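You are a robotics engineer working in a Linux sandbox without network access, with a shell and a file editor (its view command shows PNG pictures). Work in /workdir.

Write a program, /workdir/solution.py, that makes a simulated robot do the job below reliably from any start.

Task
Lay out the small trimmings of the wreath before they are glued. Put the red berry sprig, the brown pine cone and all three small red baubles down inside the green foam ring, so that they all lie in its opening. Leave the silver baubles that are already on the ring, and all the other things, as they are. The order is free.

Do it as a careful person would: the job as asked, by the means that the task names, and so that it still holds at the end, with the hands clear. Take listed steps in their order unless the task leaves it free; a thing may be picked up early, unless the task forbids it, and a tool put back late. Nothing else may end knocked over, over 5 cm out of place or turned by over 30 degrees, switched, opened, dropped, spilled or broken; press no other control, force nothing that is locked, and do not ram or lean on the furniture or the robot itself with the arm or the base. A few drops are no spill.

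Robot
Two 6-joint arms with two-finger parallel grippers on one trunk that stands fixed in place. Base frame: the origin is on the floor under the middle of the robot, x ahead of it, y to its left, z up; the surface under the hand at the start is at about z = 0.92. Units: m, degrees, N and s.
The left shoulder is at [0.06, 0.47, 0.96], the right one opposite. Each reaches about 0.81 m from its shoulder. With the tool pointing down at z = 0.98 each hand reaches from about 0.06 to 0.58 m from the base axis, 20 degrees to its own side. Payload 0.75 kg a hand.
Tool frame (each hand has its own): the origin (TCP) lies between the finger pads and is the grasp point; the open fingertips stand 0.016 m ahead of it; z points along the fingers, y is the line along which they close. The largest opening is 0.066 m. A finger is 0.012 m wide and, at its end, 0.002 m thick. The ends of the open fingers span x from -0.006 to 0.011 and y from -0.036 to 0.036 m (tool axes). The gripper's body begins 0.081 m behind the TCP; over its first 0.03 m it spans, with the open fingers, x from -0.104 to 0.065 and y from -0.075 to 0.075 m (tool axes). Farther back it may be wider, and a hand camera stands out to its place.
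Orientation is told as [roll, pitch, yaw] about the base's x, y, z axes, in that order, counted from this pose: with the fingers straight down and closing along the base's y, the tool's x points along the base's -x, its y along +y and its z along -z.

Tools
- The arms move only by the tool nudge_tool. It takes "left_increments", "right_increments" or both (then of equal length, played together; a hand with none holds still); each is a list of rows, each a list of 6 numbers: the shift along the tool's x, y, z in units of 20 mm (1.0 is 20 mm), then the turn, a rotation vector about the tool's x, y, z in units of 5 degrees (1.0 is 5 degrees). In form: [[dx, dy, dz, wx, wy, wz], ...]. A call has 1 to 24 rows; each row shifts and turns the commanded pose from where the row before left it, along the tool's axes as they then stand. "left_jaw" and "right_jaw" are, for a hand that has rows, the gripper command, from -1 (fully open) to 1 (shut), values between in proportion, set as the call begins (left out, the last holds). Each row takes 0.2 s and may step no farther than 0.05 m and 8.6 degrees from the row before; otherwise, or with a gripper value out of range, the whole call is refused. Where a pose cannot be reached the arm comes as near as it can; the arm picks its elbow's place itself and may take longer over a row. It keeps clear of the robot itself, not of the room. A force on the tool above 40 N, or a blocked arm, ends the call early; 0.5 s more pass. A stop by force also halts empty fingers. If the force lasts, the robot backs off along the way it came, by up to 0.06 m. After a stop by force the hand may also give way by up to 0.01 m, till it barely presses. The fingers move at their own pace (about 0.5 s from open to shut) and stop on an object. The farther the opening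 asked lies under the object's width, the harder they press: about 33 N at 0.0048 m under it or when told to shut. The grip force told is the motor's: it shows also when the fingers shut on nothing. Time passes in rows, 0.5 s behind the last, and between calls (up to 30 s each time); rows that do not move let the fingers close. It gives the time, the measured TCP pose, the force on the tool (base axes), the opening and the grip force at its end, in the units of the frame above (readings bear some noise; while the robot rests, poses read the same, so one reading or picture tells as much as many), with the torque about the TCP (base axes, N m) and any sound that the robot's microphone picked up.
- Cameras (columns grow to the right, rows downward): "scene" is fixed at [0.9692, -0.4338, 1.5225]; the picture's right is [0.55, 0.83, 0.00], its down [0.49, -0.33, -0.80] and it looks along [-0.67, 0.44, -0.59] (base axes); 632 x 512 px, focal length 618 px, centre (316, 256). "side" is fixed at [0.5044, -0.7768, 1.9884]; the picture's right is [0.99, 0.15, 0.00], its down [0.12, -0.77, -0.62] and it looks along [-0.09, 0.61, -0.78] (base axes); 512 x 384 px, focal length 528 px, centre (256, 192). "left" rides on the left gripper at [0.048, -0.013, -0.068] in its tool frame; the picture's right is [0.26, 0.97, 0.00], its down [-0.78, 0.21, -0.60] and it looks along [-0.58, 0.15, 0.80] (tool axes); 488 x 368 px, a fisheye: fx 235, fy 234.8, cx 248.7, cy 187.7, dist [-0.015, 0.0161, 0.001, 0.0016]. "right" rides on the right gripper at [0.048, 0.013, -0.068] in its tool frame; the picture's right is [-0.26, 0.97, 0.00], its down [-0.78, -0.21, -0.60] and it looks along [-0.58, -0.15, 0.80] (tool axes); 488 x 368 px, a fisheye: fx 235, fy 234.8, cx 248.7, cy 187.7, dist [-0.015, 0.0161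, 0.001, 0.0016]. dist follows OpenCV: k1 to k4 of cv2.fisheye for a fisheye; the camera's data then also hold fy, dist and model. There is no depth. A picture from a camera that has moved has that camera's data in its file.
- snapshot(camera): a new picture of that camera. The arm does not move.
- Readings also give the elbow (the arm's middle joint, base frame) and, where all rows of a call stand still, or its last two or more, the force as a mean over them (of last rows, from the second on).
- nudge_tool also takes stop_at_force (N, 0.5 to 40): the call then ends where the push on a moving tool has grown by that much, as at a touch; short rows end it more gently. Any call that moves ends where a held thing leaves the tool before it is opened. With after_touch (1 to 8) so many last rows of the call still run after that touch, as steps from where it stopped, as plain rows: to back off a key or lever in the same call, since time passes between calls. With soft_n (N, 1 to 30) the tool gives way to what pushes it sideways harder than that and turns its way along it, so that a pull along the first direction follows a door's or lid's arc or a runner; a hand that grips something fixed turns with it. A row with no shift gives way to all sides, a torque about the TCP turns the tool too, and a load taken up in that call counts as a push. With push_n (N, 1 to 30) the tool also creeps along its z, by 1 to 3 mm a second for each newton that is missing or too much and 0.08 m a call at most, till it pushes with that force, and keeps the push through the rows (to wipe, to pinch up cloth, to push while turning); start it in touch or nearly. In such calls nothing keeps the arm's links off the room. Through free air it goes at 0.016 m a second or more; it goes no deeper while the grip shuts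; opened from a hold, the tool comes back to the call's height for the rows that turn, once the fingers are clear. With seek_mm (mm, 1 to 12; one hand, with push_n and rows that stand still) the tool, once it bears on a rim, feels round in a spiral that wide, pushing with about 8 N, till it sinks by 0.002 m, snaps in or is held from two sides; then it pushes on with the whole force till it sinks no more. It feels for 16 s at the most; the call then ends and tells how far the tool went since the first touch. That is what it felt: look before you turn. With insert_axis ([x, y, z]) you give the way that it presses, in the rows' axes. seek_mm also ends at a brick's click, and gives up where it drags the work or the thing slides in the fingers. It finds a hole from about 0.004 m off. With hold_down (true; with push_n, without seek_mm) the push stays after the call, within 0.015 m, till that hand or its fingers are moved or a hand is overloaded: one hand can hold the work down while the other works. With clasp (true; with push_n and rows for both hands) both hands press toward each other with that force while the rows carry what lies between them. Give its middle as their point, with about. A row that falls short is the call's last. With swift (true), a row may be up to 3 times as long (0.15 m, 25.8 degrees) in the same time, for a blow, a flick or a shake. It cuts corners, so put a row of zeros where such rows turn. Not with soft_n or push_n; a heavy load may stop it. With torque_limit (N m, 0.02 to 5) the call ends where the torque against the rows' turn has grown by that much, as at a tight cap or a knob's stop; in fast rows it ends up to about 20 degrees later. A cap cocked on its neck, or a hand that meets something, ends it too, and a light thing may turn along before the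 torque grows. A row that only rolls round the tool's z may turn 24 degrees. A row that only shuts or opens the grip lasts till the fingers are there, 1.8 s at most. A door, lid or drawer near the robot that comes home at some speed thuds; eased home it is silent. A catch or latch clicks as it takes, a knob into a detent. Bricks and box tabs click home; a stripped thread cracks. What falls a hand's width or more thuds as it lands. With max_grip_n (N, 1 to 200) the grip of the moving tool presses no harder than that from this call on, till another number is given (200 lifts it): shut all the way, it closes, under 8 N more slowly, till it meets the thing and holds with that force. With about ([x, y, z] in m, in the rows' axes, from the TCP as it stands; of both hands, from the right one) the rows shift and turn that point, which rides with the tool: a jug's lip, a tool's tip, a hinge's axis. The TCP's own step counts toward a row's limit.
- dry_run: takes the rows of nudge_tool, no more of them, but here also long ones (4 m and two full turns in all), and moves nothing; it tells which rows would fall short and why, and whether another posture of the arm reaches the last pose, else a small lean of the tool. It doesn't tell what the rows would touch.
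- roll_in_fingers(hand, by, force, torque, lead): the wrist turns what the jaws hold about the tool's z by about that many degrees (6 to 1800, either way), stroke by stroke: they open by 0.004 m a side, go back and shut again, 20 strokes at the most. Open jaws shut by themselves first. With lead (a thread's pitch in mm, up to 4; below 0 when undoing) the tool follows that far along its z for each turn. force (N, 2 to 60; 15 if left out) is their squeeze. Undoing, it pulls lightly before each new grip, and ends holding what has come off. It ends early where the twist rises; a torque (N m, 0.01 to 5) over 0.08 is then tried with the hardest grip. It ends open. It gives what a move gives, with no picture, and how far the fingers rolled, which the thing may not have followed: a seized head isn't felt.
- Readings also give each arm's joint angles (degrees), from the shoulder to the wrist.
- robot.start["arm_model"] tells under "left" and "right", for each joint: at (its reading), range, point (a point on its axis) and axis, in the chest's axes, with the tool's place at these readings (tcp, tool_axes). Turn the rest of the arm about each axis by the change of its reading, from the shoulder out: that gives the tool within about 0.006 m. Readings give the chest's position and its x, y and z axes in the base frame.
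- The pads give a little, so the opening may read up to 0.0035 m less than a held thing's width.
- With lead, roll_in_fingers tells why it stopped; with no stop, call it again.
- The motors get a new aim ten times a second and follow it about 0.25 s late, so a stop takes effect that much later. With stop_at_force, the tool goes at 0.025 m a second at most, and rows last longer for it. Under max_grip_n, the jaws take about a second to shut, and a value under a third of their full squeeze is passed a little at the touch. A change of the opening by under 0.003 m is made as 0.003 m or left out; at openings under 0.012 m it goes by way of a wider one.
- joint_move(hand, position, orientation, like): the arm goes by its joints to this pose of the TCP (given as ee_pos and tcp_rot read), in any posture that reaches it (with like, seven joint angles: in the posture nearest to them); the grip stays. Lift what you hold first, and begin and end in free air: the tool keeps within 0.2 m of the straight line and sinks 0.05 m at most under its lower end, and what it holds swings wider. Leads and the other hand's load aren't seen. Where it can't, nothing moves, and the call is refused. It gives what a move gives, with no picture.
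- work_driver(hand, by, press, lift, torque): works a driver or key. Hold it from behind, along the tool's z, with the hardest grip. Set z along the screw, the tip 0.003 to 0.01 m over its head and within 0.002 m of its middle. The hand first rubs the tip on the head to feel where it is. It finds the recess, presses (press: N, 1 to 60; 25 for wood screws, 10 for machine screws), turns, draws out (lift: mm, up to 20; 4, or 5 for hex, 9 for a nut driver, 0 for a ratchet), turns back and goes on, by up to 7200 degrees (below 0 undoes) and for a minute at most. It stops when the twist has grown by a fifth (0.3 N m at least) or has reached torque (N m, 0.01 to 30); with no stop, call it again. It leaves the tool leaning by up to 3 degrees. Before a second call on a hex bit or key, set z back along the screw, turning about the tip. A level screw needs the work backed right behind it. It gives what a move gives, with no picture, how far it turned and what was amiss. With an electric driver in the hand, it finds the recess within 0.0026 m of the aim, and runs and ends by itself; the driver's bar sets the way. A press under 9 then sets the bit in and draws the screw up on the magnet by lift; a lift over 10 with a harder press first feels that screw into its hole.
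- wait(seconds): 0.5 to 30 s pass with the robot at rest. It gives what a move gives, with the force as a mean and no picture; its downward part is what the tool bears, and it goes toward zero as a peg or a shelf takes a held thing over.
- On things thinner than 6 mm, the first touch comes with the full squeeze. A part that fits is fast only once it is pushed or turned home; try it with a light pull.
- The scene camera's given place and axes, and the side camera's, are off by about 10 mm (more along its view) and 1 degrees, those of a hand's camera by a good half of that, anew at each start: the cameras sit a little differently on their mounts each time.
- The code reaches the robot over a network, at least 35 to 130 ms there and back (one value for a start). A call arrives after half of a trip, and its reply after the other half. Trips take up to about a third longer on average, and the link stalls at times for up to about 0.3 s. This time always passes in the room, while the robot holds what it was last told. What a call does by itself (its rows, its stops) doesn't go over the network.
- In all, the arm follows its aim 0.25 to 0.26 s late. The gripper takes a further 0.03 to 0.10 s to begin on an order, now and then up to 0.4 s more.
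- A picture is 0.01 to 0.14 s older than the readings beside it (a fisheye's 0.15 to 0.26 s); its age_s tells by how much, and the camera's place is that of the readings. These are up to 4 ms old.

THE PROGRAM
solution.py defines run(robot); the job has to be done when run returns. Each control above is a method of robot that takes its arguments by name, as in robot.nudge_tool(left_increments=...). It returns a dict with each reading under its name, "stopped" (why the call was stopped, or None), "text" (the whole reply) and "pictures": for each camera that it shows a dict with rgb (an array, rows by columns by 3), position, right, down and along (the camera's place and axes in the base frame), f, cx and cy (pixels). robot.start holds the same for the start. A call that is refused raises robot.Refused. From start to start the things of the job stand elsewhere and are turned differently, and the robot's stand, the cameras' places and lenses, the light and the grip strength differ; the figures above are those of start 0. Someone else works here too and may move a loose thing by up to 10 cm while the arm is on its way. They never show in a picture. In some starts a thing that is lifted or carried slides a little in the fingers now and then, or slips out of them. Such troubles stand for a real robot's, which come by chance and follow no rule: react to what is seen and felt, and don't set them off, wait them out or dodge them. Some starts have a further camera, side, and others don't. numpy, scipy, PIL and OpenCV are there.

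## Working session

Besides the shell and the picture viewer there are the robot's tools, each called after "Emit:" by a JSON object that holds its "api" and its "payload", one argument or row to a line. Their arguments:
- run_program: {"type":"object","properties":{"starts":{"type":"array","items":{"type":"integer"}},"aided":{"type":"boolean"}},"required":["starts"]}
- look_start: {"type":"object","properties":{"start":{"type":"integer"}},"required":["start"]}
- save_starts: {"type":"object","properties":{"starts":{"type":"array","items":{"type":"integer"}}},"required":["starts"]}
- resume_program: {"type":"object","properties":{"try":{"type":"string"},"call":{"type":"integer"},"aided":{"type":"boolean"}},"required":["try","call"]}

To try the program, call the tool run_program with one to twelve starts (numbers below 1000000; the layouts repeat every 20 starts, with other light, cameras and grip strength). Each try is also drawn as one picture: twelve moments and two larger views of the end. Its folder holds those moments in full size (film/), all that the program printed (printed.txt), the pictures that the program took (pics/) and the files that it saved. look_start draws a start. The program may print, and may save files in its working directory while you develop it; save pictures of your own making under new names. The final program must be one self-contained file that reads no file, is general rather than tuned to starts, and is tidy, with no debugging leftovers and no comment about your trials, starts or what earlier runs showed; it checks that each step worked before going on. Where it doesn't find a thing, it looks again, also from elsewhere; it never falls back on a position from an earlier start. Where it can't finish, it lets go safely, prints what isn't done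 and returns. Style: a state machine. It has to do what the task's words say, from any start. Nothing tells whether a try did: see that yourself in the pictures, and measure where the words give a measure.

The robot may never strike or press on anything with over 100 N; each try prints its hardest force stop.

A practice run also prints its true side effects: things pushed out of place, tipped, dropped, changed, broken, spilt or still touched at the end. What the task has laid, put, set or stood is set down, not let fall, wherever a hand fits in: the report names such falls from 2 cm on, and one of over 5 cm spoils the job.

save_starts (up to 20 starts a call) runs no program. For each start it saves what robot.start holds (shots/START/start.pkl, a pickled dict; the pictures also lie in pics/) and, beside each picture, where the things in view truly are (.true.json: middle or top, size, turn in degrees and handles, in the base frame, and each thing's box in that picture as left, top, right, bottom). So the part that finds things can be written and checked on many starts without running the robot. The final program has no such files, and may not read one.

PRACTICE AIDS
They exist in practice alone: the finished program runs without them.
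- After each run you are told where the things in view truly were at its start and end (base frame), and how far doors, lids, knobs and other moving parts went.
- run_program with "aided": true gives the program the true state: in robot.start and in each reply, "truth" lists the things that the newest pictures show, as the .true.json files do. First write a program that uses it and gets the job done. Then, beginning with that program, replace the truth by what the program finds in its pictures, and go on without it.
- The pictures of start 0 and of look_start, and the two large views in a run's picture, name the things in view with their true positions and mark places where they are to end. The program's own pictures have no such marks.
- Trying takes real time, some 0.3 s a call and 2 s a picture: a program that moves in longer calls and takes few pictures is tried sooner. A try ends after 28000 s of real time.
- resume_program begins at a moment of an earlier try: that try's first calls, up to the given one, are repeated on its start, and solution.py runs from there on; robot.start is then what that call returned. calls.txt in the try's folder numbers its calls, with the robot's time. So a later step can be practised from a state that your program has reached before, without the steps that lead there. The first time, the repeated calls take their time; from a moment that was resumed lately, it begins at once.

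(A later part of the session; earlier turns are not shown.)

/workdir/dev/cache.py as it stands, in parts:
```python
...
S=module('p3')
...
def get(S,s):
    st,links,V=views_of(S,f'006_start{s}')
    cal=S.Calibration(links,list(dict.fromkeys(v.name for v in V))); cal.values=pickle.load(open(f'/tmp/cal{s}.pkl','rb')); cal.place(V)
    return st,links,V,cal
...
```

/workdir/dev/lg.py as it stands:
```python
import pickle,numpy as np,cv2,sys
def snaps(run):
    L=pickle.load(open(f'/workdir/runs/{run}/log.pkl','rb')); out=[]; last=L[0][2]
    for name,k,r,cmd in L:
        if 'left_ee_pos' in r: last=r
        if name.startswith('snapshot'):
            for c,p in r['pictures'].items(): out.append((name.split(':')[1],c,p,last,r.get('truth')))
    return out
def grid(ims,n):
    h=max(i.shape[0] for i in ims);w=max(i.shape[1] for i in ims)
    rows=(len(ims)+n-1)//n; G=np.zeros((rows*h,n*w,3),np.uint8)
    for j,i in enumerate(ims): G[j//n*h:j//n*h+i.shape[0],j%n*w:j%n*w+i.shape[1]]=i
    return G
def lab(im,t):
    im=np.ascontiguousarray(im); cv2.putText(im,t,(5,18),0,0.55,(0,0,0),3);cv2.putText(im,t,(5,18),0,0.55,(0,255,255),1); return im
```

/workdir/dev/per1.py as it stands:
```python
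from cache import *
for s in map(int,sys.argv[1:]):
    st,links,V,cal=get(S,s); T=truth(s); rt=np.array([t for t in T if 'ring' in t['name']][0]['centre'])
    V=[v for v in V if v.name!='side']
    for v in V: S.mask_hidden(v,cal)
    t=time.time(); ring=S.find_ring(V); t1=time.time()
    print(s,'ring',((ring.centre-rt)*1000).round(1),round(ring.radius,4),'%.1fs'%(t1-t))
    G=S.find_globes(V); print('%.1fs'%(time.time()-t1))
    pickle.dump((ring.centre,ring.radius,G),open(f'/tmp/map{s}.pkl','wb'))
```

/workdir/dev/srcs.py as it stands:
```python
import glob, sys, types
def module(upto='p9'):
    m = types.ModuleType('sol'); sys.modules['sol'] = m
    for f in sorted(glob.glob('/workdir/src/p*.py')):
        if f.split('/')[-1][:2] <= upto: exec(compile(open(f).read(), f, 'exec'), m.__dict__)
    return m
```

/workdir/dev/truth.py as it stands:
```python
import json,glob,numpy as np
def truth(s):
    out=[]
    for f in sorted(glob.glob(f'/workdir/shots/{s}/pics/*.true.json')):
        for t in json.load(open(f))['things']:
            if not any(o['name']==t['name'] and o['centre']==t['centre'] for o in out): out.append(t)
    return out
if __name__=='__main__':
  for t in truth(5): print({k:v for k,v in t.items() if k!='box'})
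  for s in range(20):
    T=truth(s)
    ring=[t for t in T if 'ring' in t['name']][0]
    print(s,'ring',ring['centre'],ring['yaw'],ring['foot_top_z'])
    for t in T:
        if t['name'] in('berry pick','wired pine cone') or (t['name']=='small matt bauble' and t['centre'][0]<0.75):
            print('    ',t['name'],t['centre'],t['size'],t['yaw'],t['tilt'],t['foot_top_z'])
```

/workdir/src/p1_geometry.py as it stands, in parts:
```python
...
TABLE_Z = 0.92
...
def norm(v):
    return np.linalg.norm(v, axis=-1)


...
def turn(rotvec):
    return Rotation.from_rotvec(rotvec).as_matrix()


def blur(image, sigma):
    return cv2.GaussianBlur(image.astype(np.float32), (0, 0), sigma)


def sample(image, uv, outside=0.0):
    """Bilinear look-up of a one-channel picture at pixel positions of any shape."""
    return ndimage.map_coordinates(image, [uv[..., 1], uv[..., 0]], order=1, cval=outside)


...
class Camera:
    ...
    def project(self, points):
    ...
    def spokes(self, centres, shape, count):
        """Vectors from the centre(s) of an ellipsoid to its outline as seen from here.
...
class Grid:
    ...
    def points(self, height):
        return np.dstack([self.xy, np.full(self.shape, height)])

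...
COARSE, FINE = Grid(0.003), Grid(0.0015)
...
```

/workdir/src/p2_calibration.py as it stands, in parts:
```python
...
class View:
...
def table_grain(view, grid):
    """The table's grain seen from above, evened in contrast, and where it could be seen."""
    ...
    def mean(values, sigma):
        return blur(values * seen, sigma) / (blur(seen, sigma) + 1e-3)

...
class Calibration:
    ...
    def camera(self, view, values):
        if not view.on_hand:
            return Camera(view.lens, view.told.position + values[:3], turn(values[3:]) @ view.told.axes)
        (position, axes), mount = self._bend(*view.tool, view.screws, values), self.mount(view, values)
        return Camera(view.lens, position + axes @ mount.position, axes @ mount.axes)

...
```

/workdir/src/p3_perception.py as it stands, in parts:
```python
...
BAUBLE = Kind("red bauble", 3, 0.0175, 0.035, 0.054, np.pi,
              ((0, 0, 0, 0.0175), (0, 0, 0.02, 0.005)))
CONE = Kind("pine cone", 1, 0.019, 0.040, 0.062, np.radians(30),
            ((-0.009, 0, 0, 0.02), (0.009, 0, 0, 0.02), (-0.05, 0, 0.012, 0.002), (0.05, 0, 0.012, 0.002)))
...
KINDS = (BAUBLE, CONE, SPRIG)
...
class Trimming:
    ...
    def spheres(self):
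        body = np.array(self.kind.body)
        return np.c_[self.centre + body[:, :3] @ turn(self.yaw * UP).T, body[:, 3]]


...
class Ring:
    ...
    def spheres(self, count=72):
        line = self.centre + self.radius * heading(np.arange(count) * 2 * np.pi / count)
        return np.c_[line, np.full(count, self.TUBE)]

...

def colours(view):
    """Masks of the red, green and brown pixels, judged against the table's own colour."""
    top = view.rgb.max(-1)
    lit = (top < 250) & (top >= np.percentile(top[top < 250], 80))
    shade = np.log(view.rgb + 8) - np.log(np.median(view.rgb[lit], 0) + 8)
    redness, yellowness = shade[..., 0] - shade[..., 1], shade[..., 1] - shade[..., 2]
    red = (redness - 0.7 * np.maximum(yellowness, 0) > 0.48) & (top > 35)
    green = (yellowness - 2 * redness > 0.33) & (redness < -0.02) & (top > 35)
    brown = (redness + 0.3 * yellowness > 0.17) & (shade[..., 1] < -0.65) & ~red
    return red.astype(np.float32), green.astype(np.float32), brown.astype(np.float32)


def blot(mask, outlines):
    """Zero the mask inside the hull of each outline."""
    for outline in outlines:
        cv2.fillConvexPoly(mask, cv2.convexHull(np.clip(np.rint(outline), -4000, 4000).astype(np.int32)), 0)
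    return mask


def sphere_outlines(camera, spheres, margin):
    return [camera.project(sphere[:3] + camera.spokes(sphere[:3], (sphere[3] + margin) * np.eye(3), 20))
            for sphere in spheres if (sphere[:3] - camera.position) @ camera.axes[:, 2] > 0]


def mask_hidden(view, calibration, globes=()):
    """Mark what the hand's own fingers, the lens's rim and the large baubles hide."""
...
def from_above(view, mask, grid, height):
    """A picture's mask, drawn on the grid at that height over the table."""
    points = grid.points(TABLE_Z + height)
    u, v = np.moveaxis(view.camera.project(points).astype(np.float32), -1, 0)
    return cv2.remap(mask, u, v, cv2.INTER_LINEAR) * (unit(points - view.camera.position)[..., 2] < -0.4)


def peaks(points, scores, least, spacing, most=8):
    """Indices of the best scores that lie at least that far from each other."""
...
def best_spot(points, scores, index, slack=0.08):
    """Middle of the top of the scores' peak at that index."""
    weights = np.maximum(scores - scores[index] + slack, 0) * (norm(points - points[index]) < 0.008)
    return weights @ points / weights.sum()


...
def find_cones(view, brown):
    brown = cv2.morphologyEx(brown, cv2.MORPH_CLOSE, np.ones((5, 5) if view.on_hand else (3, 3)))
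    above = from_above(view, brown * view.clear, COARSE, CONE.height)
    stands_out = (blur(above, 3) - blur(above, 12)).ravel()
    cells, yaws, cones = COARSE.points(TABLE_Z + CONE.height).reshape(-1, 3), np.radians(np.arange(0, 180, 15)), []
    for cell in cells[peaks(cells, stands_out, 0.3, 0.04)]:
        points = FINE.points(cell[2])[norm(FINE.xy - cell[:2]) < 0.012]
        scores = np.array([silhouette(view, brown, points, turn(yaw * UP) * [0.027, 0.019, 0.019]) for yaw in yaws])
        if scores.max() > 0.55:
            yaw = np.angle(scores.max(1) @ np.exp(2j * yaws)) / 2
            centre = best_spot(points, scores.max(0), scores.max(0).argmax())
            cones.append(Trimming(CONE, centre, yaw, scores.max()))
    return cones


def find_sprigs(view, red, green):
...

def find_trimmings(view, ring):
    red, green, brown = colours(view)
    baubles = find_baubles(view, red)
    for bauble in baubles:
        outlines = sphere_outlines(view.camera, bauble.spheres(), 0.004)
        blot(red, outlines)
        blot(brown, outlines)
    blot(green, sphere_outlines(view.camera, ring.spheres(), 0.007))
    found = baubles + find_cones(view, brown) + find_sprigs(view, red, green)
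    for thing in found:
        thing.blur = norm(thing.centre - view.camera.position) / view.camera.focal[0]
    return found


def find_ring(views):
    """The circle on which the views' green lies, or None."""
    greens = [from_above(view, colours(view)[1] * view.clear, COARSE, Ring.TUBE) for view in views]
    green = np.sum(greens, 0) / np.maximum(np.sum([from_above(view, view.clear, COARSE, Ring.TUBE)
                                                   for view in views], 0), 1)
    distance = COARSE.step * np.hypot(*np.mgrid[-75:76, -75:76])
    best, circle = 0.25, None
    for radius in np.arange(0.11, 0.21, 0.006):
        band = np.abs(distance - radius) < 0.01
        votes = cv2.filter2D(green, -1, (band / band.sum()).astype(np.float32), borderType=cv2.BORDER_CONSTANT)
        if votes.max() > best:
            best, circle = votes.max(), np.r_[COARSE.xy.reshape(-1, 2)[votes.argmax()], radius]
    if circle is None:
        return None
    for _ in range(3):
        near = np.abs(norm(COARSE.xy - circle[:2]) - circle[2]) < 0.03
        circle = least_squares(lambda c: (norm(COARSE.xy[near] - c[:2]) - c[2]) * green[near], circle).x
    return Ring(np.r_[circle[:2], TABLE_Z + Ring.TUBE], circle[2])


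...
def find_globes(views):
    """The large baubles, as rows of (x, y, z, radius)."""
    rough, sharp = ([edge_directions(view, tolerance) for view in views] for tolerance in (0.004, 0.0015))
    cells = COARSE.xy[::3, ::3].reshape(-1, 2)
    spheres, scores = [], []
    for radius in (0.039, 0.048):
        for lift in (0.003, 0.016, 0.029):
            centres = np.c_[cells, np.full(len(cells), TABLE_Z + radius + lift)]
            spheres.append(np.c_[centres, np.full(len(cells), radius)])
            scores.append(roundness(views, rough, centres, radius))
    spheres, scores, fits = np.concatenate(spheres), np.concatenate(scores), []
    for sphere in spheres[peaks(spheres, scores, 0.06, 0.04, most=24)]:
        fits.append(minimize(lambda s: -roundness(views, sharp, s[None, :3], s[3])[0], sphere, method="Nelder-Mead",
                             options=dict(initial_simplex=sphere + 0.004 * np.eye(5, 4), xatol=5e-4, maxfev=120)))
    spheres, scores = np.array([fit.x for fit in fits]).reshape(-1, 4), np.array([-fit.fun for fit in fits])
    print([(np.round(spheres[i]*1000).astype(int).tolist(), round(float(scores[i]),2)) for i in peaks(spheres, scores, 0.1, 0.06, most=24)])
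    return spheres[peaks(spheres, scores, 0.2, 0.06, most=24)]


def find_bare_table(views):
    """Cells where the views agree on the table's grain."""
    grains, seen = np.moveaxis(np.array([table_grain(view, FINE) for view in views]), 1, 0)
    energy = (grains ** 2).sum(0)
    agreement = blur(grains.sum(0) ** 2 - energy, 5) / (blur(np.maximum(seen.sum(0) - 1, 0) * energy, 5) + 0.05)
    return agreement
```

```bash
cd /workdir && python3 - <<'EOF'
p='src/p3_perception.py'; s=open(p).read()
a=s.index('    print([(np.round'); b=s.index('    return spheres[peaks(spheres, scores, 0.2')
s=s[:a]+s[b:].replace("scores, 0.2, 0.06","scores, 0.31, 0.06")
open(p,'w').write(s)
EOF
cd dev; cat >> per1.py <<'EOF'
    print('   ',[np.round((g-np.r_[ring.centre[:2],0,0])*1000).astype(int).tolist() for g in G])
EOF
export OMP_NUM_THREADS=1; python3 per1.py 0 1 2 3 5 7 > /tmp/c1 & python3 per1.py 9 10 13 17 18 19 >/tmp/c2; wait; cat /tmp/c1 /tmp/c2 | grep -v '^[0-9.]*s$'
cat > per2.py <<'EOF'
from cache import *
def load(s):
    st,links,V,cal=get(S,s); c,r,G=pickle.load(open(f'/tmp/map{s}.pkl','rb')); ring=S.Ring(c,r)
    for v in V: S.mask_hidden(v,cal,G)
    return st,links,V,cal,ring,G
def true_things(s):
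    out=[]
    for t in truth(s):
        c=np.array(t['centre'])
        if t['name']=='small matt bauble' and c[2]<.945 and c[0]<.73: out.append(('r',c,0))
        if t['name']=='wired pine cone' and c[1]>-.45: out.append(('p',c,t['yaw']))
        if t['name']=='berry pick' and c[1]>0: out.append(('b',c,t['yaw']))
    return out
if __name__=='__main__':
  for s in map(int,sys.argv[1:]):
    st,links,V,cal,ring,G=load(s); T=true_things(s); rows=[[] for t in T]; fp=[]; t0=time.time()
    for i,v in enumerate(V):
        for f in S.find_trimmings(v,ring):
            k=[j for j,t in enumerate(T) if t[0]==f.kind.name[0] and S.norm((t[1]-f.centre)[:2])<.035]
            if not k: fp.append((i,f.kind.name,(f.centre[:2]-ring.centre[:2]).round(2).tolist(),round(float(f.score),2))); continue
            t=T[k[0]]; e=(f.centre-t[1])*1000; dy=np.degrees(f.yaw)-t[2]; dy=(dy+90)%180-90 if t[0]=='p' else (dy+180)%360-180
            if t[0]!='r': e=e@S.turn(np.radians(t[2])*S.UP)
            rows[k[0]].append('%d:%.0f,%.0f%s(%.0f)'%(i,e[0],e[1],'' if t[0]=='r' else '/%.0f'%dy,f.score*10))
    print(s,'%.1fs'%(time.time()-t0),'FP',fp)
    for t,r in zip(T,rows): print('  ',t[0],*r)
EOF
python3 per2.py 0 13 17
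```

```text
0 ring [4.6 0.5 0. ] 0.1553 0.5s
    [[96, 118, 1000, 47], [-84, -79, 985, 48], [149, -145, 958, 39], [-58, -460, 973, 48], [51, -456, 968, 42], [55, -580, 959, 41]]
1 ring [1. 2. 0.] 0.1568 0.5s
    [[95, 122, 1000, 47], [-84, -77, 984, 48], [151, -142, 959, 38], [-55, -459, 971, 48], [-40, -569, 976, 32], [58, -575, 959, 40]]
2 ring [2.9 3.4 0. ] 0.156 0.4s
    [[93, 122, 999, 47], [-84, -77, 984, 47], [150, -140, 959, 38], [56, -456, 964, 40], [-53, -456, 972, 48], [62, -572, 963, 38], [-55, -591, 958, 38]]
3 ring [ 0.4 -3.   0. ] 0.1566 0.4s
    [[-84, -76, 984, 48], [150, -143, 958, 39], [51, -459, 963, 40], [96, 121, 1000, 48], [-58, -458, 973, 48], [52, -571, 962, 40], [209, -381, 958, 38]]
5 ring [ 1.7 -2.6  0. ] 0.1567 0.3s
    [[97, 121, 1000, 47], [150, -142, 959, 39], [50, -458, 964, 40], [-83, -76, 984, 48], [-59, -458, 972, 48], [49, -567, 963, 39]]
7 ring [-0.4 -0.2  0. ] 0.1589 0.5s
    [[97, 121, 1000, 48], [-83, -79, 985, 48], [152, -146, 960, 38], [55, -463, 963, 40], [-55, -462, 972, 48], [59, -582, 957, 39], [207, -383, 958, 38]]
9 ring [0.6 0.5 0. ] 0.1567 0.5s
    [[96, 122, 1000, 47], [-84, -77, 985, 48], [52, -458, 964, 40], [150, -141, 969, 32], [-56, -458, 972, 48], [52, -570, 964, 38]]
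10 ring [3. 1. 0.] 0.1566 0.5s
    [[95, 122, 1000, 47], [-84, -77, 985, 48], [151, -141, 959, 39], [-56, -459, 971, 48], [53, -458, 963, 40], [55, -571, 961, 40]]
13 ring [ 2.2 -1.9  0. ] 0.1567 0.4s
    [[96, 122, 1000, 48], [50, -458, 964, 40], [150, -142, 959, 39], [-85, -76, 985, 48], [-59, -458, 971, 48], [48, -573, 959, 38]]
17 ring [ 2.7 -2.4  0. ] 0.1557 0.4s
    [[96, 120, 999, 47], [152, -143, 958, 39], [-83, -78, 984, 47], [52, -459, 964, 40], [-57, -458, 973, 48], [57, -571, 966, 36], [212, -382, 956, 36]]
18 ring [-3.7 -6.4  0. ] 0.1565 0.3s
    [[96, 119, 999, 47], [-63, -457, 971, 48], [-85, -76, 984, 47], [147, -145, 960, 38], [-65, -570, 975, 44], [45, -570, 963, 39], [49, -456, 965, 42]]
19 ring [-6.   4.1  0. ] 0.1572 0.5s
    [[-84, -78, 985, 48], [96, 122, 1000, 48], [151, -143, 959, 39], [-56, -461, 972, 48], [53, -461, 964, 40], [55, -573, 962, 40], [-50, -567, 967, 41]]
0 7.7s FP [(0, 'pine cone', [-0.13, 0.18], 0.59), (2, 'berry sprig', [-0.05, 0.22], 0.46), (3, 'pine cone', [-0.14, 0.2], 0.56), (3, 'pine cone', [-0.13, 0.31], 0.6), (3, 'pine cone', [-0.21, 0.26], 0.58), (4, 'pine cone', [0.0, 0.35], 0.75), (4, 'pine cone', [0.06, 0.35], 0.58), (4, 'berry sprig', [0.34, 0.01], 0.61), (4, 'berry sprig', [0.26, 0.09], 0.68), (4, 'berry sprig', [0.05, 0.25], 0.37), (4, 'berry sprig', [0.34, 0.01], 0.34), (5, 'berry sprig', [-0.05, 0.23], 1.0), (6, 'pine cone', [0.13, -0.37], 0.6), (6, 'pine cone', [-0.12, -0.45], 0.58), (6, 'pine cone', [0.1, -0.16], 0.66), (6, 'pine cone', [-0.14, -0.11], 0.58), (7, 'red bauble', [0.31, 0.08], 0.76), (7, 'pine cone', [-0.21, -0.29], 0.62), (8, 'red bauble', [0.3, 0.07], 0.77), (8, 'pine cone', [0.12, -0.38], 0.6), (8, 'pine cone', [0.11, -0.16], 0.7), (9, 'red bauble', [0.3, 0.08], 0.64), (9, 'pine cone', [0.12, -0.37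], 0.56)]
   b 0:-11,-1/-3(10) 1:-9,0/1(6) 3:-7,-2/-1(10)
   p 0:-16,-2/5(9) 1:-18,0/-11(8) 6:-10,1/14(9) 7:-16,-1/-14(9) 8:-12,-2/2(9)
   r 0:3,-0(9) 1:3,-0(8) 5:4,-1(7) 6:3,-0(9) 7:3,0(9)
   r 0:6,-3(9) 1:7,-3(8) 2:6,-3(8) 3:7,-2(9) 7:6,-1(8)
   r 0:3,-1(9) 1:2,-2(8) 6:3,-1(6) 7:2,-1(8) 8:2,-1(7) 9:2,0(9)
13 6.6s FP [(2, 'red bauble', [0.31, 0.07], 0.62), (2, 'pine cone', [-0.15, 0.3], 0.6), (3, 'pine cone', [-0.14, 0.29], 0.67), (3, 'pine cone', [-0.12, 0.3], 0.57), (5, 'red bauble', [0.31, 0.06], 0.85), (5, 'pine cone', [0.12, 0.36], 0.66), (6, 'red bauble', [0.31, 0.08], 0.74), (6, 'pine cone', [0.13, -0.44], 0.73), (6, 'pine cone', [-0.1, -0.43], 0.61), (7, 'pine cone', [-0.15, 0.19], 0.58), (8, 'pine cone', [0.11, -0.44], 0.7), (9, 'red bauble', [0.31, 0.08], 0.68), (9, 'pine cone', [0.07, 0.32], 0.56), (9, 'pine cone', [-0.16, 0.32], 0.56), (9, 'pine cone', [-0.22, 0.32], 0.56)]
   b 0:-3,-4/-3(10) 1:-5,-4/-8(6) 2:-3,-2/-0(10) 3:-3,-3/-1(10) 5:-5,-7/-4(9)
   p 0:-8,-1/5(9) 1:-14,-3/13(9) 6:-14,-1/-6(9) 7:-15,-2/5(8) 9:-12,2/-28(7)
   r 0:1,-1(9) 1:2,-0(9) 5:2,-0(9) 6:1,-0(9) 7:1,-1(9)
   r 0:4,-2(9) 1:4,-3(8) 2:3,-3(9) 3:4,-3(9) 4:4,-3(9) 5:3,-3(9)
   r 0:0,-1(9) 1:0,-2(9) 7:-1,-1(8) 8:-1,-2(8) 9:-1,-1(8)
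17 7.8s FP [(0, 'pine cone', [-0.21, 0.03], 0.56), (0, 'pine cone', [-0.11, -0.56], 0.56), (1, 'pine cone', [-0.11, -0.63], 0.68), (1, 'pine cone', [-0.1, -0.52], 0.63), (1, 'pine cone', [-0.25, -0.25], 0.55), (1, 'pine cone', [-0.03, -0.63], 0.6), (2, 'red bauble', [0.3, 0.07], 0.63), (2, 'pine cone', [0.07, 0.35], 0.74), (2, 'pine cone', [-0.14, 0.32], 0.66), (3, 'pine cone', [-0.14, 0.21], 0.65), (3, 'pine cone', [-0.19, 0.2], 0.57), (5, 'pine cone', [-0.22, -0.27], 0.6), (6, 'pine cone', [-0.1, -0.59], 0.57), (7, 'pine cone', [0.12, -0.43], 0.71), (8, 'red bauble', [0.31, 0.08], 0.8), (9, 'red bauble', [0.31, 0.08], 0.65), (9, 'pine cone', [-0.19, 0.38], 0.61)]
   b 0:-5,-5/-4(10) 2:-5,-2/-1(10) 3:-5,-3/0(10) 5:-6,-2/-2(10) 5:-6,-2/-18(7)
   p 0:-11,4/-7(8) 1:-9,4/1(9) 3:-18,-1/17(7) 6:-8,0/10(8) 7:-7,3/5(9) 8:-9,3/8(9) 9:-10,-2/46(8)
   r 0:3,-2(8) 1:4,-2(8) 5:1,-3(7) 6:4,-2(9) 7:3,-3(9)
   r 0:5,-4(8) 1:4,-5(7) 2:4,-4(9) 3:4,-5(9) 7:3,-6(9) 9:4,-7(8)
   r 0:2,-3(8) 1:1,-3(8) 5:3,-1(8) 6:1,-4(9) 7:1,-4(9) 8:1,-4(9) 9:1,-3(9)
```

```bash
cd /workdir/dev; cat > show.py <<'EOF'
from per2 import *; import cv2; from lg import grid,lab
def show(v):
    r,g,b=S.colours(v); im=v.rgb[...,::-1].astype(np.uint8); m=(np.dstack([b,g,r])*255).astype(np.uint8); m=np.maximum(m,((1-v.clear)*90).astype(np.uint8)[...,None])
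    return [cv2.resize(x,(440,332),interpolation=cv2.INTER_AREA) for x in(im,m)]
if __name__=='__main__':
    ims=[]
    for a in sys.argv[1:]:
        s,i=map(int,a.split(':')); ims+=show(load(s)[2][i])
    cv2.imwrite('a.png',grid(ims,4))
EOF
python3 show.py 0:2 0:5 0:6 17:5
```

```text
(no output)
```

View /workdir/dev/a.png

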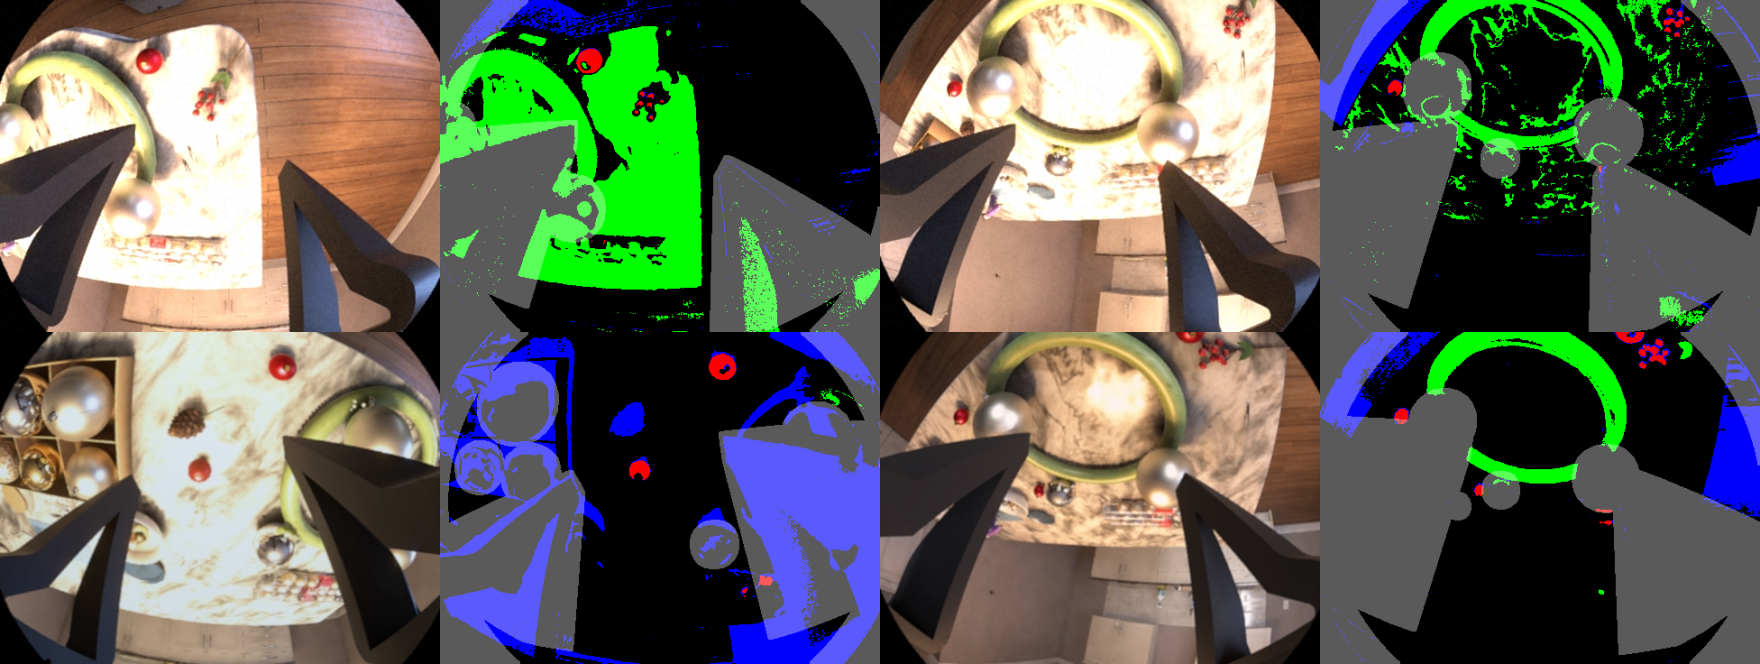

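```bash
cd /workdir && python3 - <<'EOF'
p='src/p3_perception.py'; s=open(p).read()
a=s.index('def colours(view)'); b=s.index('def blot')
s=s[:a]+'''def table_pixels(view):
    """Colours of the picture where the middle of the table lies."""
    cells = COARSE.points(TABLE_Z)[(np.abs(COARSE.xy - [0.55, 0.0]) < [0.25, 0.35]).all(-1)]
    uv = view.camera.project(cells[::3])
    columns, rows = np.rint(uv[sample(view.clear, uv) > 0.99]).astype(int).T
    return view.rgb[rows, columns]


def colour_cast(views):
    """The table's colour in one camera, as logarithms over its green."""
    pixels = np.concatenate([table_pixels(view) for view in views] + [[[200, 175, 145]]])
    pixels = pixels[(pixels.max(1) < 240) & (pixels.min(1) > 70)]
    return np.median(np.log(pixels / pixels[:, 1:2]), 0)


def colours(view, cast):
    """Masks of the red, green and brown pixels, judged against the table's own colour."""
    shade, top = np.log(view.rgb + 8) - cast, view.rgb.max(-1)
    redness, yellowness = shade[..., 0] - shade[..., 1], shade[..., 1] - shade[..., 2]
    dark = view.rgb[..., 1] < 0.56 * np.percentile(np.r_[table_pixels(view)[:, 1], 170], 70)
    red = (redness - 0.7 * np.maximum(yellowness, 0) > 0.46) & (top > 35)
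    green = (yellowness - 2 * redness > 0.3) & (redness < -0.02) & (top > 35) & (top < 243)
    brown = (redness + 0.3 * yellowness > 0.15) & dark & ~red
    return red.astype(np.float32), green.astype(np.float32), brown.astype(np.float32)


'''+s[b:]
s=s.replace('''def find_trimmings(view, ring):
    red, green, brown = colours(view)''','''def find_trimmings(view, cast, ring):
    red, green, brown = colours(view, cast)''')
s=s.replace("def find_ring(views):","def find_ring(views, casts):").replace("colours(view)[1] * view.clear","colours(view, casts[view.name])[1] * view.clear")
s=s.replace('''        if scores.max() > 0.55:
            yaw = np.angle(scores.max(1) @ np.exp(2j * yaws)) / 2
            centre = best_spot(points, scores.max(0), scores.max(0).argmax())
            cones.append(Trimming(CONE, centre, yaw, scores.max()))''','''        centre = best_spot(points, scores.max(0), scores.max(0).argmax())
        around = view.camera.project(centre + view.camera.spokes(centre, 0.038 * np.eye(3), 40))
        score = scores.max() - sample(brown * view.clear, around).mean()
        if score > 0.55:
            cones.append(Trimming(CONE, centre, np.angle(scores.max(1) @ np.exp(2j * yaws)) / 2, score))''')
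s=s.replace("above = from_above(view, brown * view.clear, COARSE, CONE.height)","above = from_above(view, brown * view.clear, COARSE, CONE.height)")
open(p,'w').write(s)
EOF
cd dev; python3 - <<'EOF'
s=open('per2.py').read()
s=s.replace("    return st,links","    cal.casts={n:S.colour_cast([v for v in V if v.name==n]) for n in cal.values}\n    return st,links").replace("find_trimmings(v,ring)","find_trimmings(v,cal.casts[v.name],ring)")
s=s.replace("    for t,r in zip(T,rows): print('  ',t[0],*r)","    for t,r in zip(T,rows):\n        if t[0]!='r' or len(r)<4: print('  ',t[0],*r)").replace("f.kind.name,(f","f.kind.name[0],(f")
open('per2.py','w').write(s)
s=open('show.py').read()
s=s.replace("def show(v):","def show(v,c):").replace("S.colours(v)","S.colours(v,c)").replace("ims+=show(load(s)[2][i])","L=load(s); v=L[2][i]; ims+=show(v,L[3].casts[v.name])")
open('show.py','w').write(s)
EOF
export OMP_NUM_THREADS=1; python3 per2.py 0 1 2 3 5 7 > /tmp/c1 & python3 per2.py 9 10 13 17 18 19 >/tmp/c2; wait; cat /tmp/c1 /tmp/c2 | tr -d "'" | sed 's/, /,/g'
```

```text
0 8.3s FP [(1,p,[-0.1,-0.41],0.63),(5,p,[-0.1,-0.4],0.56),(6,p,[-0.2,-0.14],0.57),(7,r,[0.3,0.07],0.78),(7,p,[0.08,0.1],0.65),(7,p,[0.12,-0.4],0.55),(7,p,[-0.2,-0.23],0.55),(7,p,[-0.21,-0.29],0.57),(8,r,[0.3,0.07],0.76),(9,r,[0.3,0.07],0.64)]
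   b 0:-11,-1/-4(10) 1:-8,-1/-0(8) 2:-7,-1/-2(7) 3:-8,-2/-2(10)
   p 0:-15,-2/7(9) 1:-18,1/-9(8) 6:-11,0/12(9) 7:-16,-1/-12(9) 8:-12,-2/2(9)
1 7.6s FP [(1,p,[-0.11,-0.52],0.59),(7,r,[0.31,0.09],0.81),(7,p,[-0.01,0.26],0.58),(8,r,[0.31,0.09],0.77),(9,r,[0.31,0.08],0.64),(9,p,[0.21,-0.41],0.58)]
   b 0:-4,-1/-0(10) 1:-2,2/-1(10) 2:-1,-1/-0(10) 3:-2,-1/-2(10) 7:-1,-0/3(7)
   p 0:-7,-1/-7(9) 1:-11,-2/16(9) 6:-10,-2/-0(8) 7:-5,-1/-16(7)
2 8.4s FP [(1,p,[0.07,-0.4],0.64),(1,p,[-0.11,-0.49],0.68),(3,p,[-0.15,0.2],0.8),(3,p,[0.01,0.34],0.59),(6,p,[-0.1,-0.44],0.58),(7,r,[0.31,0.09],0.75),(8,r,[0.31,0.09],0.77),(9,r,[0.3,0.08],0.67),(9,p,[-0.12,0.24],0.68)]
   b 0:1,2/1(10) 1:2,-1/-13(10) 2:-1,0/0(10) 3:-1,1/2(10)
   p 0:-11,-8/28(9) 1:-10,-7/-2(9) 6:-11,-7/-4(8) 7:-12,-7/2(8) 8:-10,-8/2(8)
3 7.8s FP [(2,r,[0.31,0.06],0.64),(6,p,[-0.1,-0.44],0.64),(8,r,[0.31,0.08],0.75),(9,r,[0.31,0.08],0.66),(9,r,[0.41,0.07],0.63)]
   b 0:-8,4/-1(10) 0:-8,4/0(3) 1:-6,1/-2(10) 2:-4,3/-0(10) 3:-6,3/-1(10)
   p 0:-9,-2/1(10) 1:-11,-0/-32(9) 6:-12,-2/3(8) 7:-11,-3/4(9)
5 7.9s FP [(3,p,[-0.14,0.27],0.68),(5,r,[0.31,0.06],0.68),(6,p,[0.12,-0.43],0.86),(6,p,[-0.09,-0.43],0.65),(7,p,[-0.15,0.16],0.68),(8,p,[0.11,-0.44],0.76),(9,r,[0.31,0.08],0.73)]
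   b 0:-9,5/7(10) 1:-9,3/-0(10) 1:-9,3/2(3) 2:-6,4/0(10) 3:-7,4/-1(10) 4:-7,4/-1(10)
   p 0:-13,0/11(9) 1:-15,-1/27(7) 6:-14,1/-0(8) 7:-15,1/2(8)
7 7.2s FP [(0,p,[-0.22,-0.49],0.58),(0,p,[-0.1,-0.42],0.55),(3,p,[-0.14,0.3],0.57),(5,p,[0.06,0.12],0.59),(6,r,[0.31,0.08],0.78),(7,p,[-0.2,-0.31],0.61),(9,r,[0.31,0.08],0.68),(9,p,[0.14,0.32],0.6)]
   b 0:-3,-0/-3(9) 1:-3,-2/-6(10) 2:-2,-0/-1(10) 3:-1,-1/-2(10) 5:-2,-3/-1(10)
   p 0:-10,-2/4(9) 1:-9,-1/-17(9) 3:-1,-8/-63(7) 3:-14,11/-40(7) 6:-11,-2/13(9) 7:-11,-3/4(9) 9:-11,-4/19(9)
9 8.5s FP [(0,p,[-0.11,-0.54],0.58),(1,p,[-0.12,-0.62],0.64),(1,p,[-0.2,-0.59],0.63),(1,p,[0.07,-0.41],0.57),(1,p,[-0.11,-0.5],0.56),(3,p,[-0.14,0.19],0.66),(4,r,[0.3,0.06],0.68),(6,r,[0.31,0.08],0.84),(7,p,[-0.14,0.22],0.55),(7,p,[-0.14,0.19],0.67),(8,r,[0.31,0.09],0.79),(9,r,[0.31,0.08],0.65),(9,p,[-0.19,0.36],0.58)]
   b 0:-1,-2/-9(10) 1:-3,-2/-8(4) 2:-0,0/-3(7) 3:-0,-0/-2(10) 5:-1,0/0(10)
   p 0:-14,-1/3(9) 1:-14,0/-11(8) 6:-14,-0/3(9) 7:-15,-1/-1(8)
10 7.3s FP [(1,p,[-0.11,-0.51],0.56),(1,p,[-0.2,-0.51],0.57),(2,p,[0.26,0.35],0.73),(6,r,[0.31,0.08],0.67),(7,p,[-0.15,0.22],0.66),(9,r,[0.31,0.08],0.64)]
   b 0:-2,-3/-5(10) 0:-2,-3/-1(3) 1:-2,-2/-5(9) 2:-1,-1/-2(10) 3:-0,-1/-0(10) 5:-1,-1/2(10)
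   p 0:-17,-3/4(9) 1:-17,-2/2(9) 5:-8,-5/-62(7) 6:-14,-3/-2(8) 7:-16,-3/-2(9) 8:-13,-3/0(10) 9:-16,-2/-11(7)
13 8.5s FP [(2,r,[0.3,0.08],0.64),(3,p,[-0.14,0.29],0.66),(5,r,[0.31,0.06],0.85),(6,r,[0.31,0.08],0.68),(6,p,[0.12,-0.44],0.74),(6,p,[-0.1,-0.43],0.59),(7,p,[-0.15,0.19],0.58),(8,p,[0.11,-0.44],0.67),(9,r,[0.31,0.08],0.67)]
   b 0:-3,-4/-2(10) 1:-5,-4/-7(6) 2:-3,-2/-1(10) 3:-3,-3/-1(10) 5:-5,-7/-4(9)
   p 0:-8,-1/5(9) 1:-14,-3/13(9) 3:-3,1/52(6) 6:-13,-1/-2(9) 7:-14,-2/6(9) 9:-12,2/-28(7)
17 7.0s FP [(0,p,[-0.11,-0.45],0.58),(1,p,[-0.11,-0.63],0.55),(2,r,[0.3,0.07],0.62),(2,p,[0.07,0.35],0.69),(3,p,[-0.14,0.21],0.57),(7,p,[0.12,-0.43],0.63),(8,r,[0.31,0.08],0.8),(9,r,[0.31,0.07],0.65)]
   b 0:-5,-5/-4(10) 2:-5,-2/-1(10) 3:-5,-3/0(10) 5:-6,-2/-2(10) 5:-6,-2/-18(7) 9:-10,-4/-1(5)
   p 0:-10,3/-3(8) 1:-9,4/-3(9) 3:-18,-1/19(7) 6:-7,3/8(9) 7:-7,4/4(9) 8:-9,4/5(9) 9:-10,-1/46(9)
18 9.0s FP [(1,p,[-0.21,-0.48],0.64),(1,p,[-0.1,-0.41],0.72),(5,p,[-0.1,-0.39],0.59),(6,p,[0.11,-0.69],0.58),(7,p,[0.12,-0.42],0.6),(7,p,[-0.21,-0.33],0.61),(8,r,[0.31,0.08],0.73),(9,r,[0.31,0.08],0.64)]
   b 0:-10,0/-1(10) 1:-10,0/-6(9) 2:-9,2/-2(10) 3:-9,0/-3(10) 5:-11,0/-2(10)
   p 0:-11,9/1(9) 1:-11,9/-7(8) 3:-5,7/11(7) 6:-8,9/-3(9) 7:-10,10/-7(9) 8:-8,9/-4(9) 9:-7,9/1(9)
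19 7.5s FP [(1,r,[0.39,0.07],0.64),(1,p,[-0.21,-0.36],0.63),(1,p,[-0.1,-0.42],0.69),(6,r,[0.31,0.09],0.7),(6,p,[-0.1,-0.44],0.73),(8,r,[0.31,0.09],0.74),(9,r,[0.31,0.08],0.68),(9,r,[0.4,0.07],0.62)]
   b 0:-5,6/-1(10) 1:-7,5/-7(10) 2:-7,6/-1(10) 3:-6,6/1(10)
   p 0:-8,1/19(9) 1:-8,2/-3(8) 6:-7,1/-8(8) 7:-9,4/-5(9) 8:-7,1/-1(9)
```

```bash
cd /workdir && python3 - <<'EOF'
p='src/p3_perception.py'; s=open(p).read()
s=s.replace("        if score > 0.55:\n","        if score > 0.6:\n")
a=s.index('def find_bare_table')
s=s[:a]+'''def disc(radius):
    size = 2 * int(round(radius / FINE.step)) + 1
    return cv2.getStructuringElement(cv2.MORPH_ELLIPSE, (size, size))


def map_table(views, known):
    """Masks of the table's top, and of the clutter on it besides the known spheres.

    The top is bare where the views agree on its grain."""
    for view in views:
        blot(view.clear, sphere_outlines(view.camera, known, 0.003))
    grains, seen = np.moveaxis(np.array([table_grain(view, FINE) for view in views]), 1, 0)
    energy = (grains ** 2).sum(0)
    agreement = blur(grains.sum(0) ** 2 - energy, 5) / (blur(np.maximum(seen.sum(0) - 1, 0) * energy, 5) + 0.05)
    bare = cv2.morphologyEx((agreement > 0.25).astype(np.uint8), cv2.MORPH_OPEN, disc(0.009))
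    for sphere in known:
        bare[norm(FINE.xy - sphere[:2]) < sphere[3] + 0.012] = 1
    labels, _ = ndimage.label(cv2.morphologyEx(bare, cv2.MORPH_CLOSE, disc(0.009)))
    largest = labels == np.bincount(labels.ravel(), bare.ravel()).argmax()
    top = 1 - blot(np.ones_like(bare), [np.argwhere(largest)[:, ::-1]])
    return top, cv2.morphologyEx(top & ~bare & 1, cv2.MORPH_OPEN, disc(0.021))


def best_supported(sightings, kind):
    """The places of this kind on which the most pictures agree, each as its sharpest one saw it."""
    own = [thing for thing in sightings if thing.kind is kind]
    centres = np.array([thing.centre for thing in own]).reshape(-1, 3)
    agree = norm(centres[:, None] - centres) < (0.005 if kind is BAUBLE else 0.008)
    support = agree @ np.maximum([thing.score - 0.5 for thing in own], 0.05)
    return [max((thing for thing, near in zip(own, agree[index]) if near),
                key=lambda thing: thing.score ** 4 / thing.blur)
            for index in peaks(centres, support, 0.25, 0.028, kind.count)]


class Table:
    """What is known of the table and of the things on it."""
    CLUTTER_HEIGHT = 0.052

    def __init__(self, views, calibration):
        self.calibration = calibration
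        for view in views:
            mask_hidden(view, calibration)
        self.globes = find_globes(views)
        for view in views:
            mask_hidden(view, calibration, self.globes)
        self.casts = {name: colour_cast([view for view in views if view.name == name])
                      for name in calibration.values}
        self.ring = find_ring(views, self.casts)
        if self.ring is None:
            return
        self.things = []
        self.recount(views)
        self.top, self.clutter = map_table(views, np.vstack([self.ring.spheres(), self.spheres()]))
        self.clutter[norm(FINE.xy - self.ring.centre[:2]) < self.ring.radius + 0.04] = 0

    def spheres(self, without=()):
        """The trimmings as spheres."""
        return np.vstack([np.zeros((0, 4))] + [thing.spheres() for thing in self.things if thing not in without])

    def sightings(self, view):
        mask_hidden(view, self.calibration, self.globes)
        return find_trimmings(view, self.casts[view.name], self.ring)

    def recount(self, views):
        """Forget the trimmings and find them anew in these views."""
        sightings = [thing for view in views for thing in self.sightings(view)]
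        self.things = [thing for kind in KINDS for thing in best_supported(sightings, kind)]
'''
open(p,'w').write(s)
EOF
cd dev; cat > tab.py <<'EOF'
from cache import *; import cv2; from lg import grid,lab
from per2 import true_things
ims=[]
for s in map(int,sys.argv[2:]):
    st,links,V,cal=get(S,s); V=[v for v in V if v.name!='side']; cal.values.pop('side',0); t0=time.time()
    T=S.Table(V,cal); pickle.dump({k:v for k,v in T.__dict__.items()if k!='calibration'},open(f'/tmp/tab{s}.pkl','wb'))
    print(s,'%.0fs'%(time.time()-t0),[(t.kind.name[0],int(min(S.norm((t.centre-x[1])[:2]) for x in true_things(s) if x[0]==t.kind.name[0])*1000)) for t in T.things])
    uv=V[0].camera.project(S.FINE.points(.92)).astype(np.float32)
    o=cv2.remap(V[0].rgb[...,::-1].astype(np.uint8),uv[...,0],uv[...,1],1)
    o[T.clutter>0]=o[T.clutter>0]//2+np.uint8([120,0,0]); cv2.drawContours(o,cv2.findContours(T.top,0,1)[0],-1,(0,255,255),2)
    cv2.imwrite(f'/tmp/tab{s}.png',cv2.resize(o,None,fx=.5,fy=.5,interpolation=cv2.INTER_AREA))
EOF
export OMP_NUM_THREADS=1; python3 tab.py - 0 1 2 3 5 7 > /tmp/c1 & python3 tab.py - 9 10 13 17 18 19 >/tmp/c2; wait; cat /tmp/c1 /tmp/c2; python3 -c "
from lg import *
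cv2.imwrite('a.png',grid([lab(cv2.imread(f'/tmp/tab{s}.png'),str(s)) for s in (0,1,2,3,5,7,9,10,13,17,18,19)],3))"
```

```text
0 17s [('r', 2), ('r', 3), ('r', 6), ('p', 12), ('b', 8)]
1 16s [('r', 3), ('r', 2), ('r', 1), ('p', 10), ('b', 1)]
2 15s [('r', 6), ('r', 0), ('r', 6), ('p', 12), ('b', 1)]
3 15s [('r', 3), ('r', 3), ('r', 2), ('p', 11), ('b', 6)]
5 15s [('r', 1), ('r', 1), ('r', 5), ('p', 14), ('b', 7)]
7 15s [('r', 2), ('r', 1), ('r', 2), ('p', 11), ('b', 1)]
9 17s [('r', 1), ('r', 0), ('r', 1), ('p', 13), ('b', 0)]
10 15s [('r', 2), ('r', 2), ('r', 4), ('p', 13), ('b', 1)]
13 16s [('r', 4), ('r', 1), ('r', 1), ('p', 14), ('b', 4)]
17 15s [('r', 3), ('r', 6), ('r', 4), ('p', 10), ('b', 6)]
18 17s [('r', 11), ('r', 7), ('r', 7), ('p', 12), ('b', 9)]
19 15s [('r', 6), ('r', 7), ('r', 6), ('p', 10), ('b', 8)]
```

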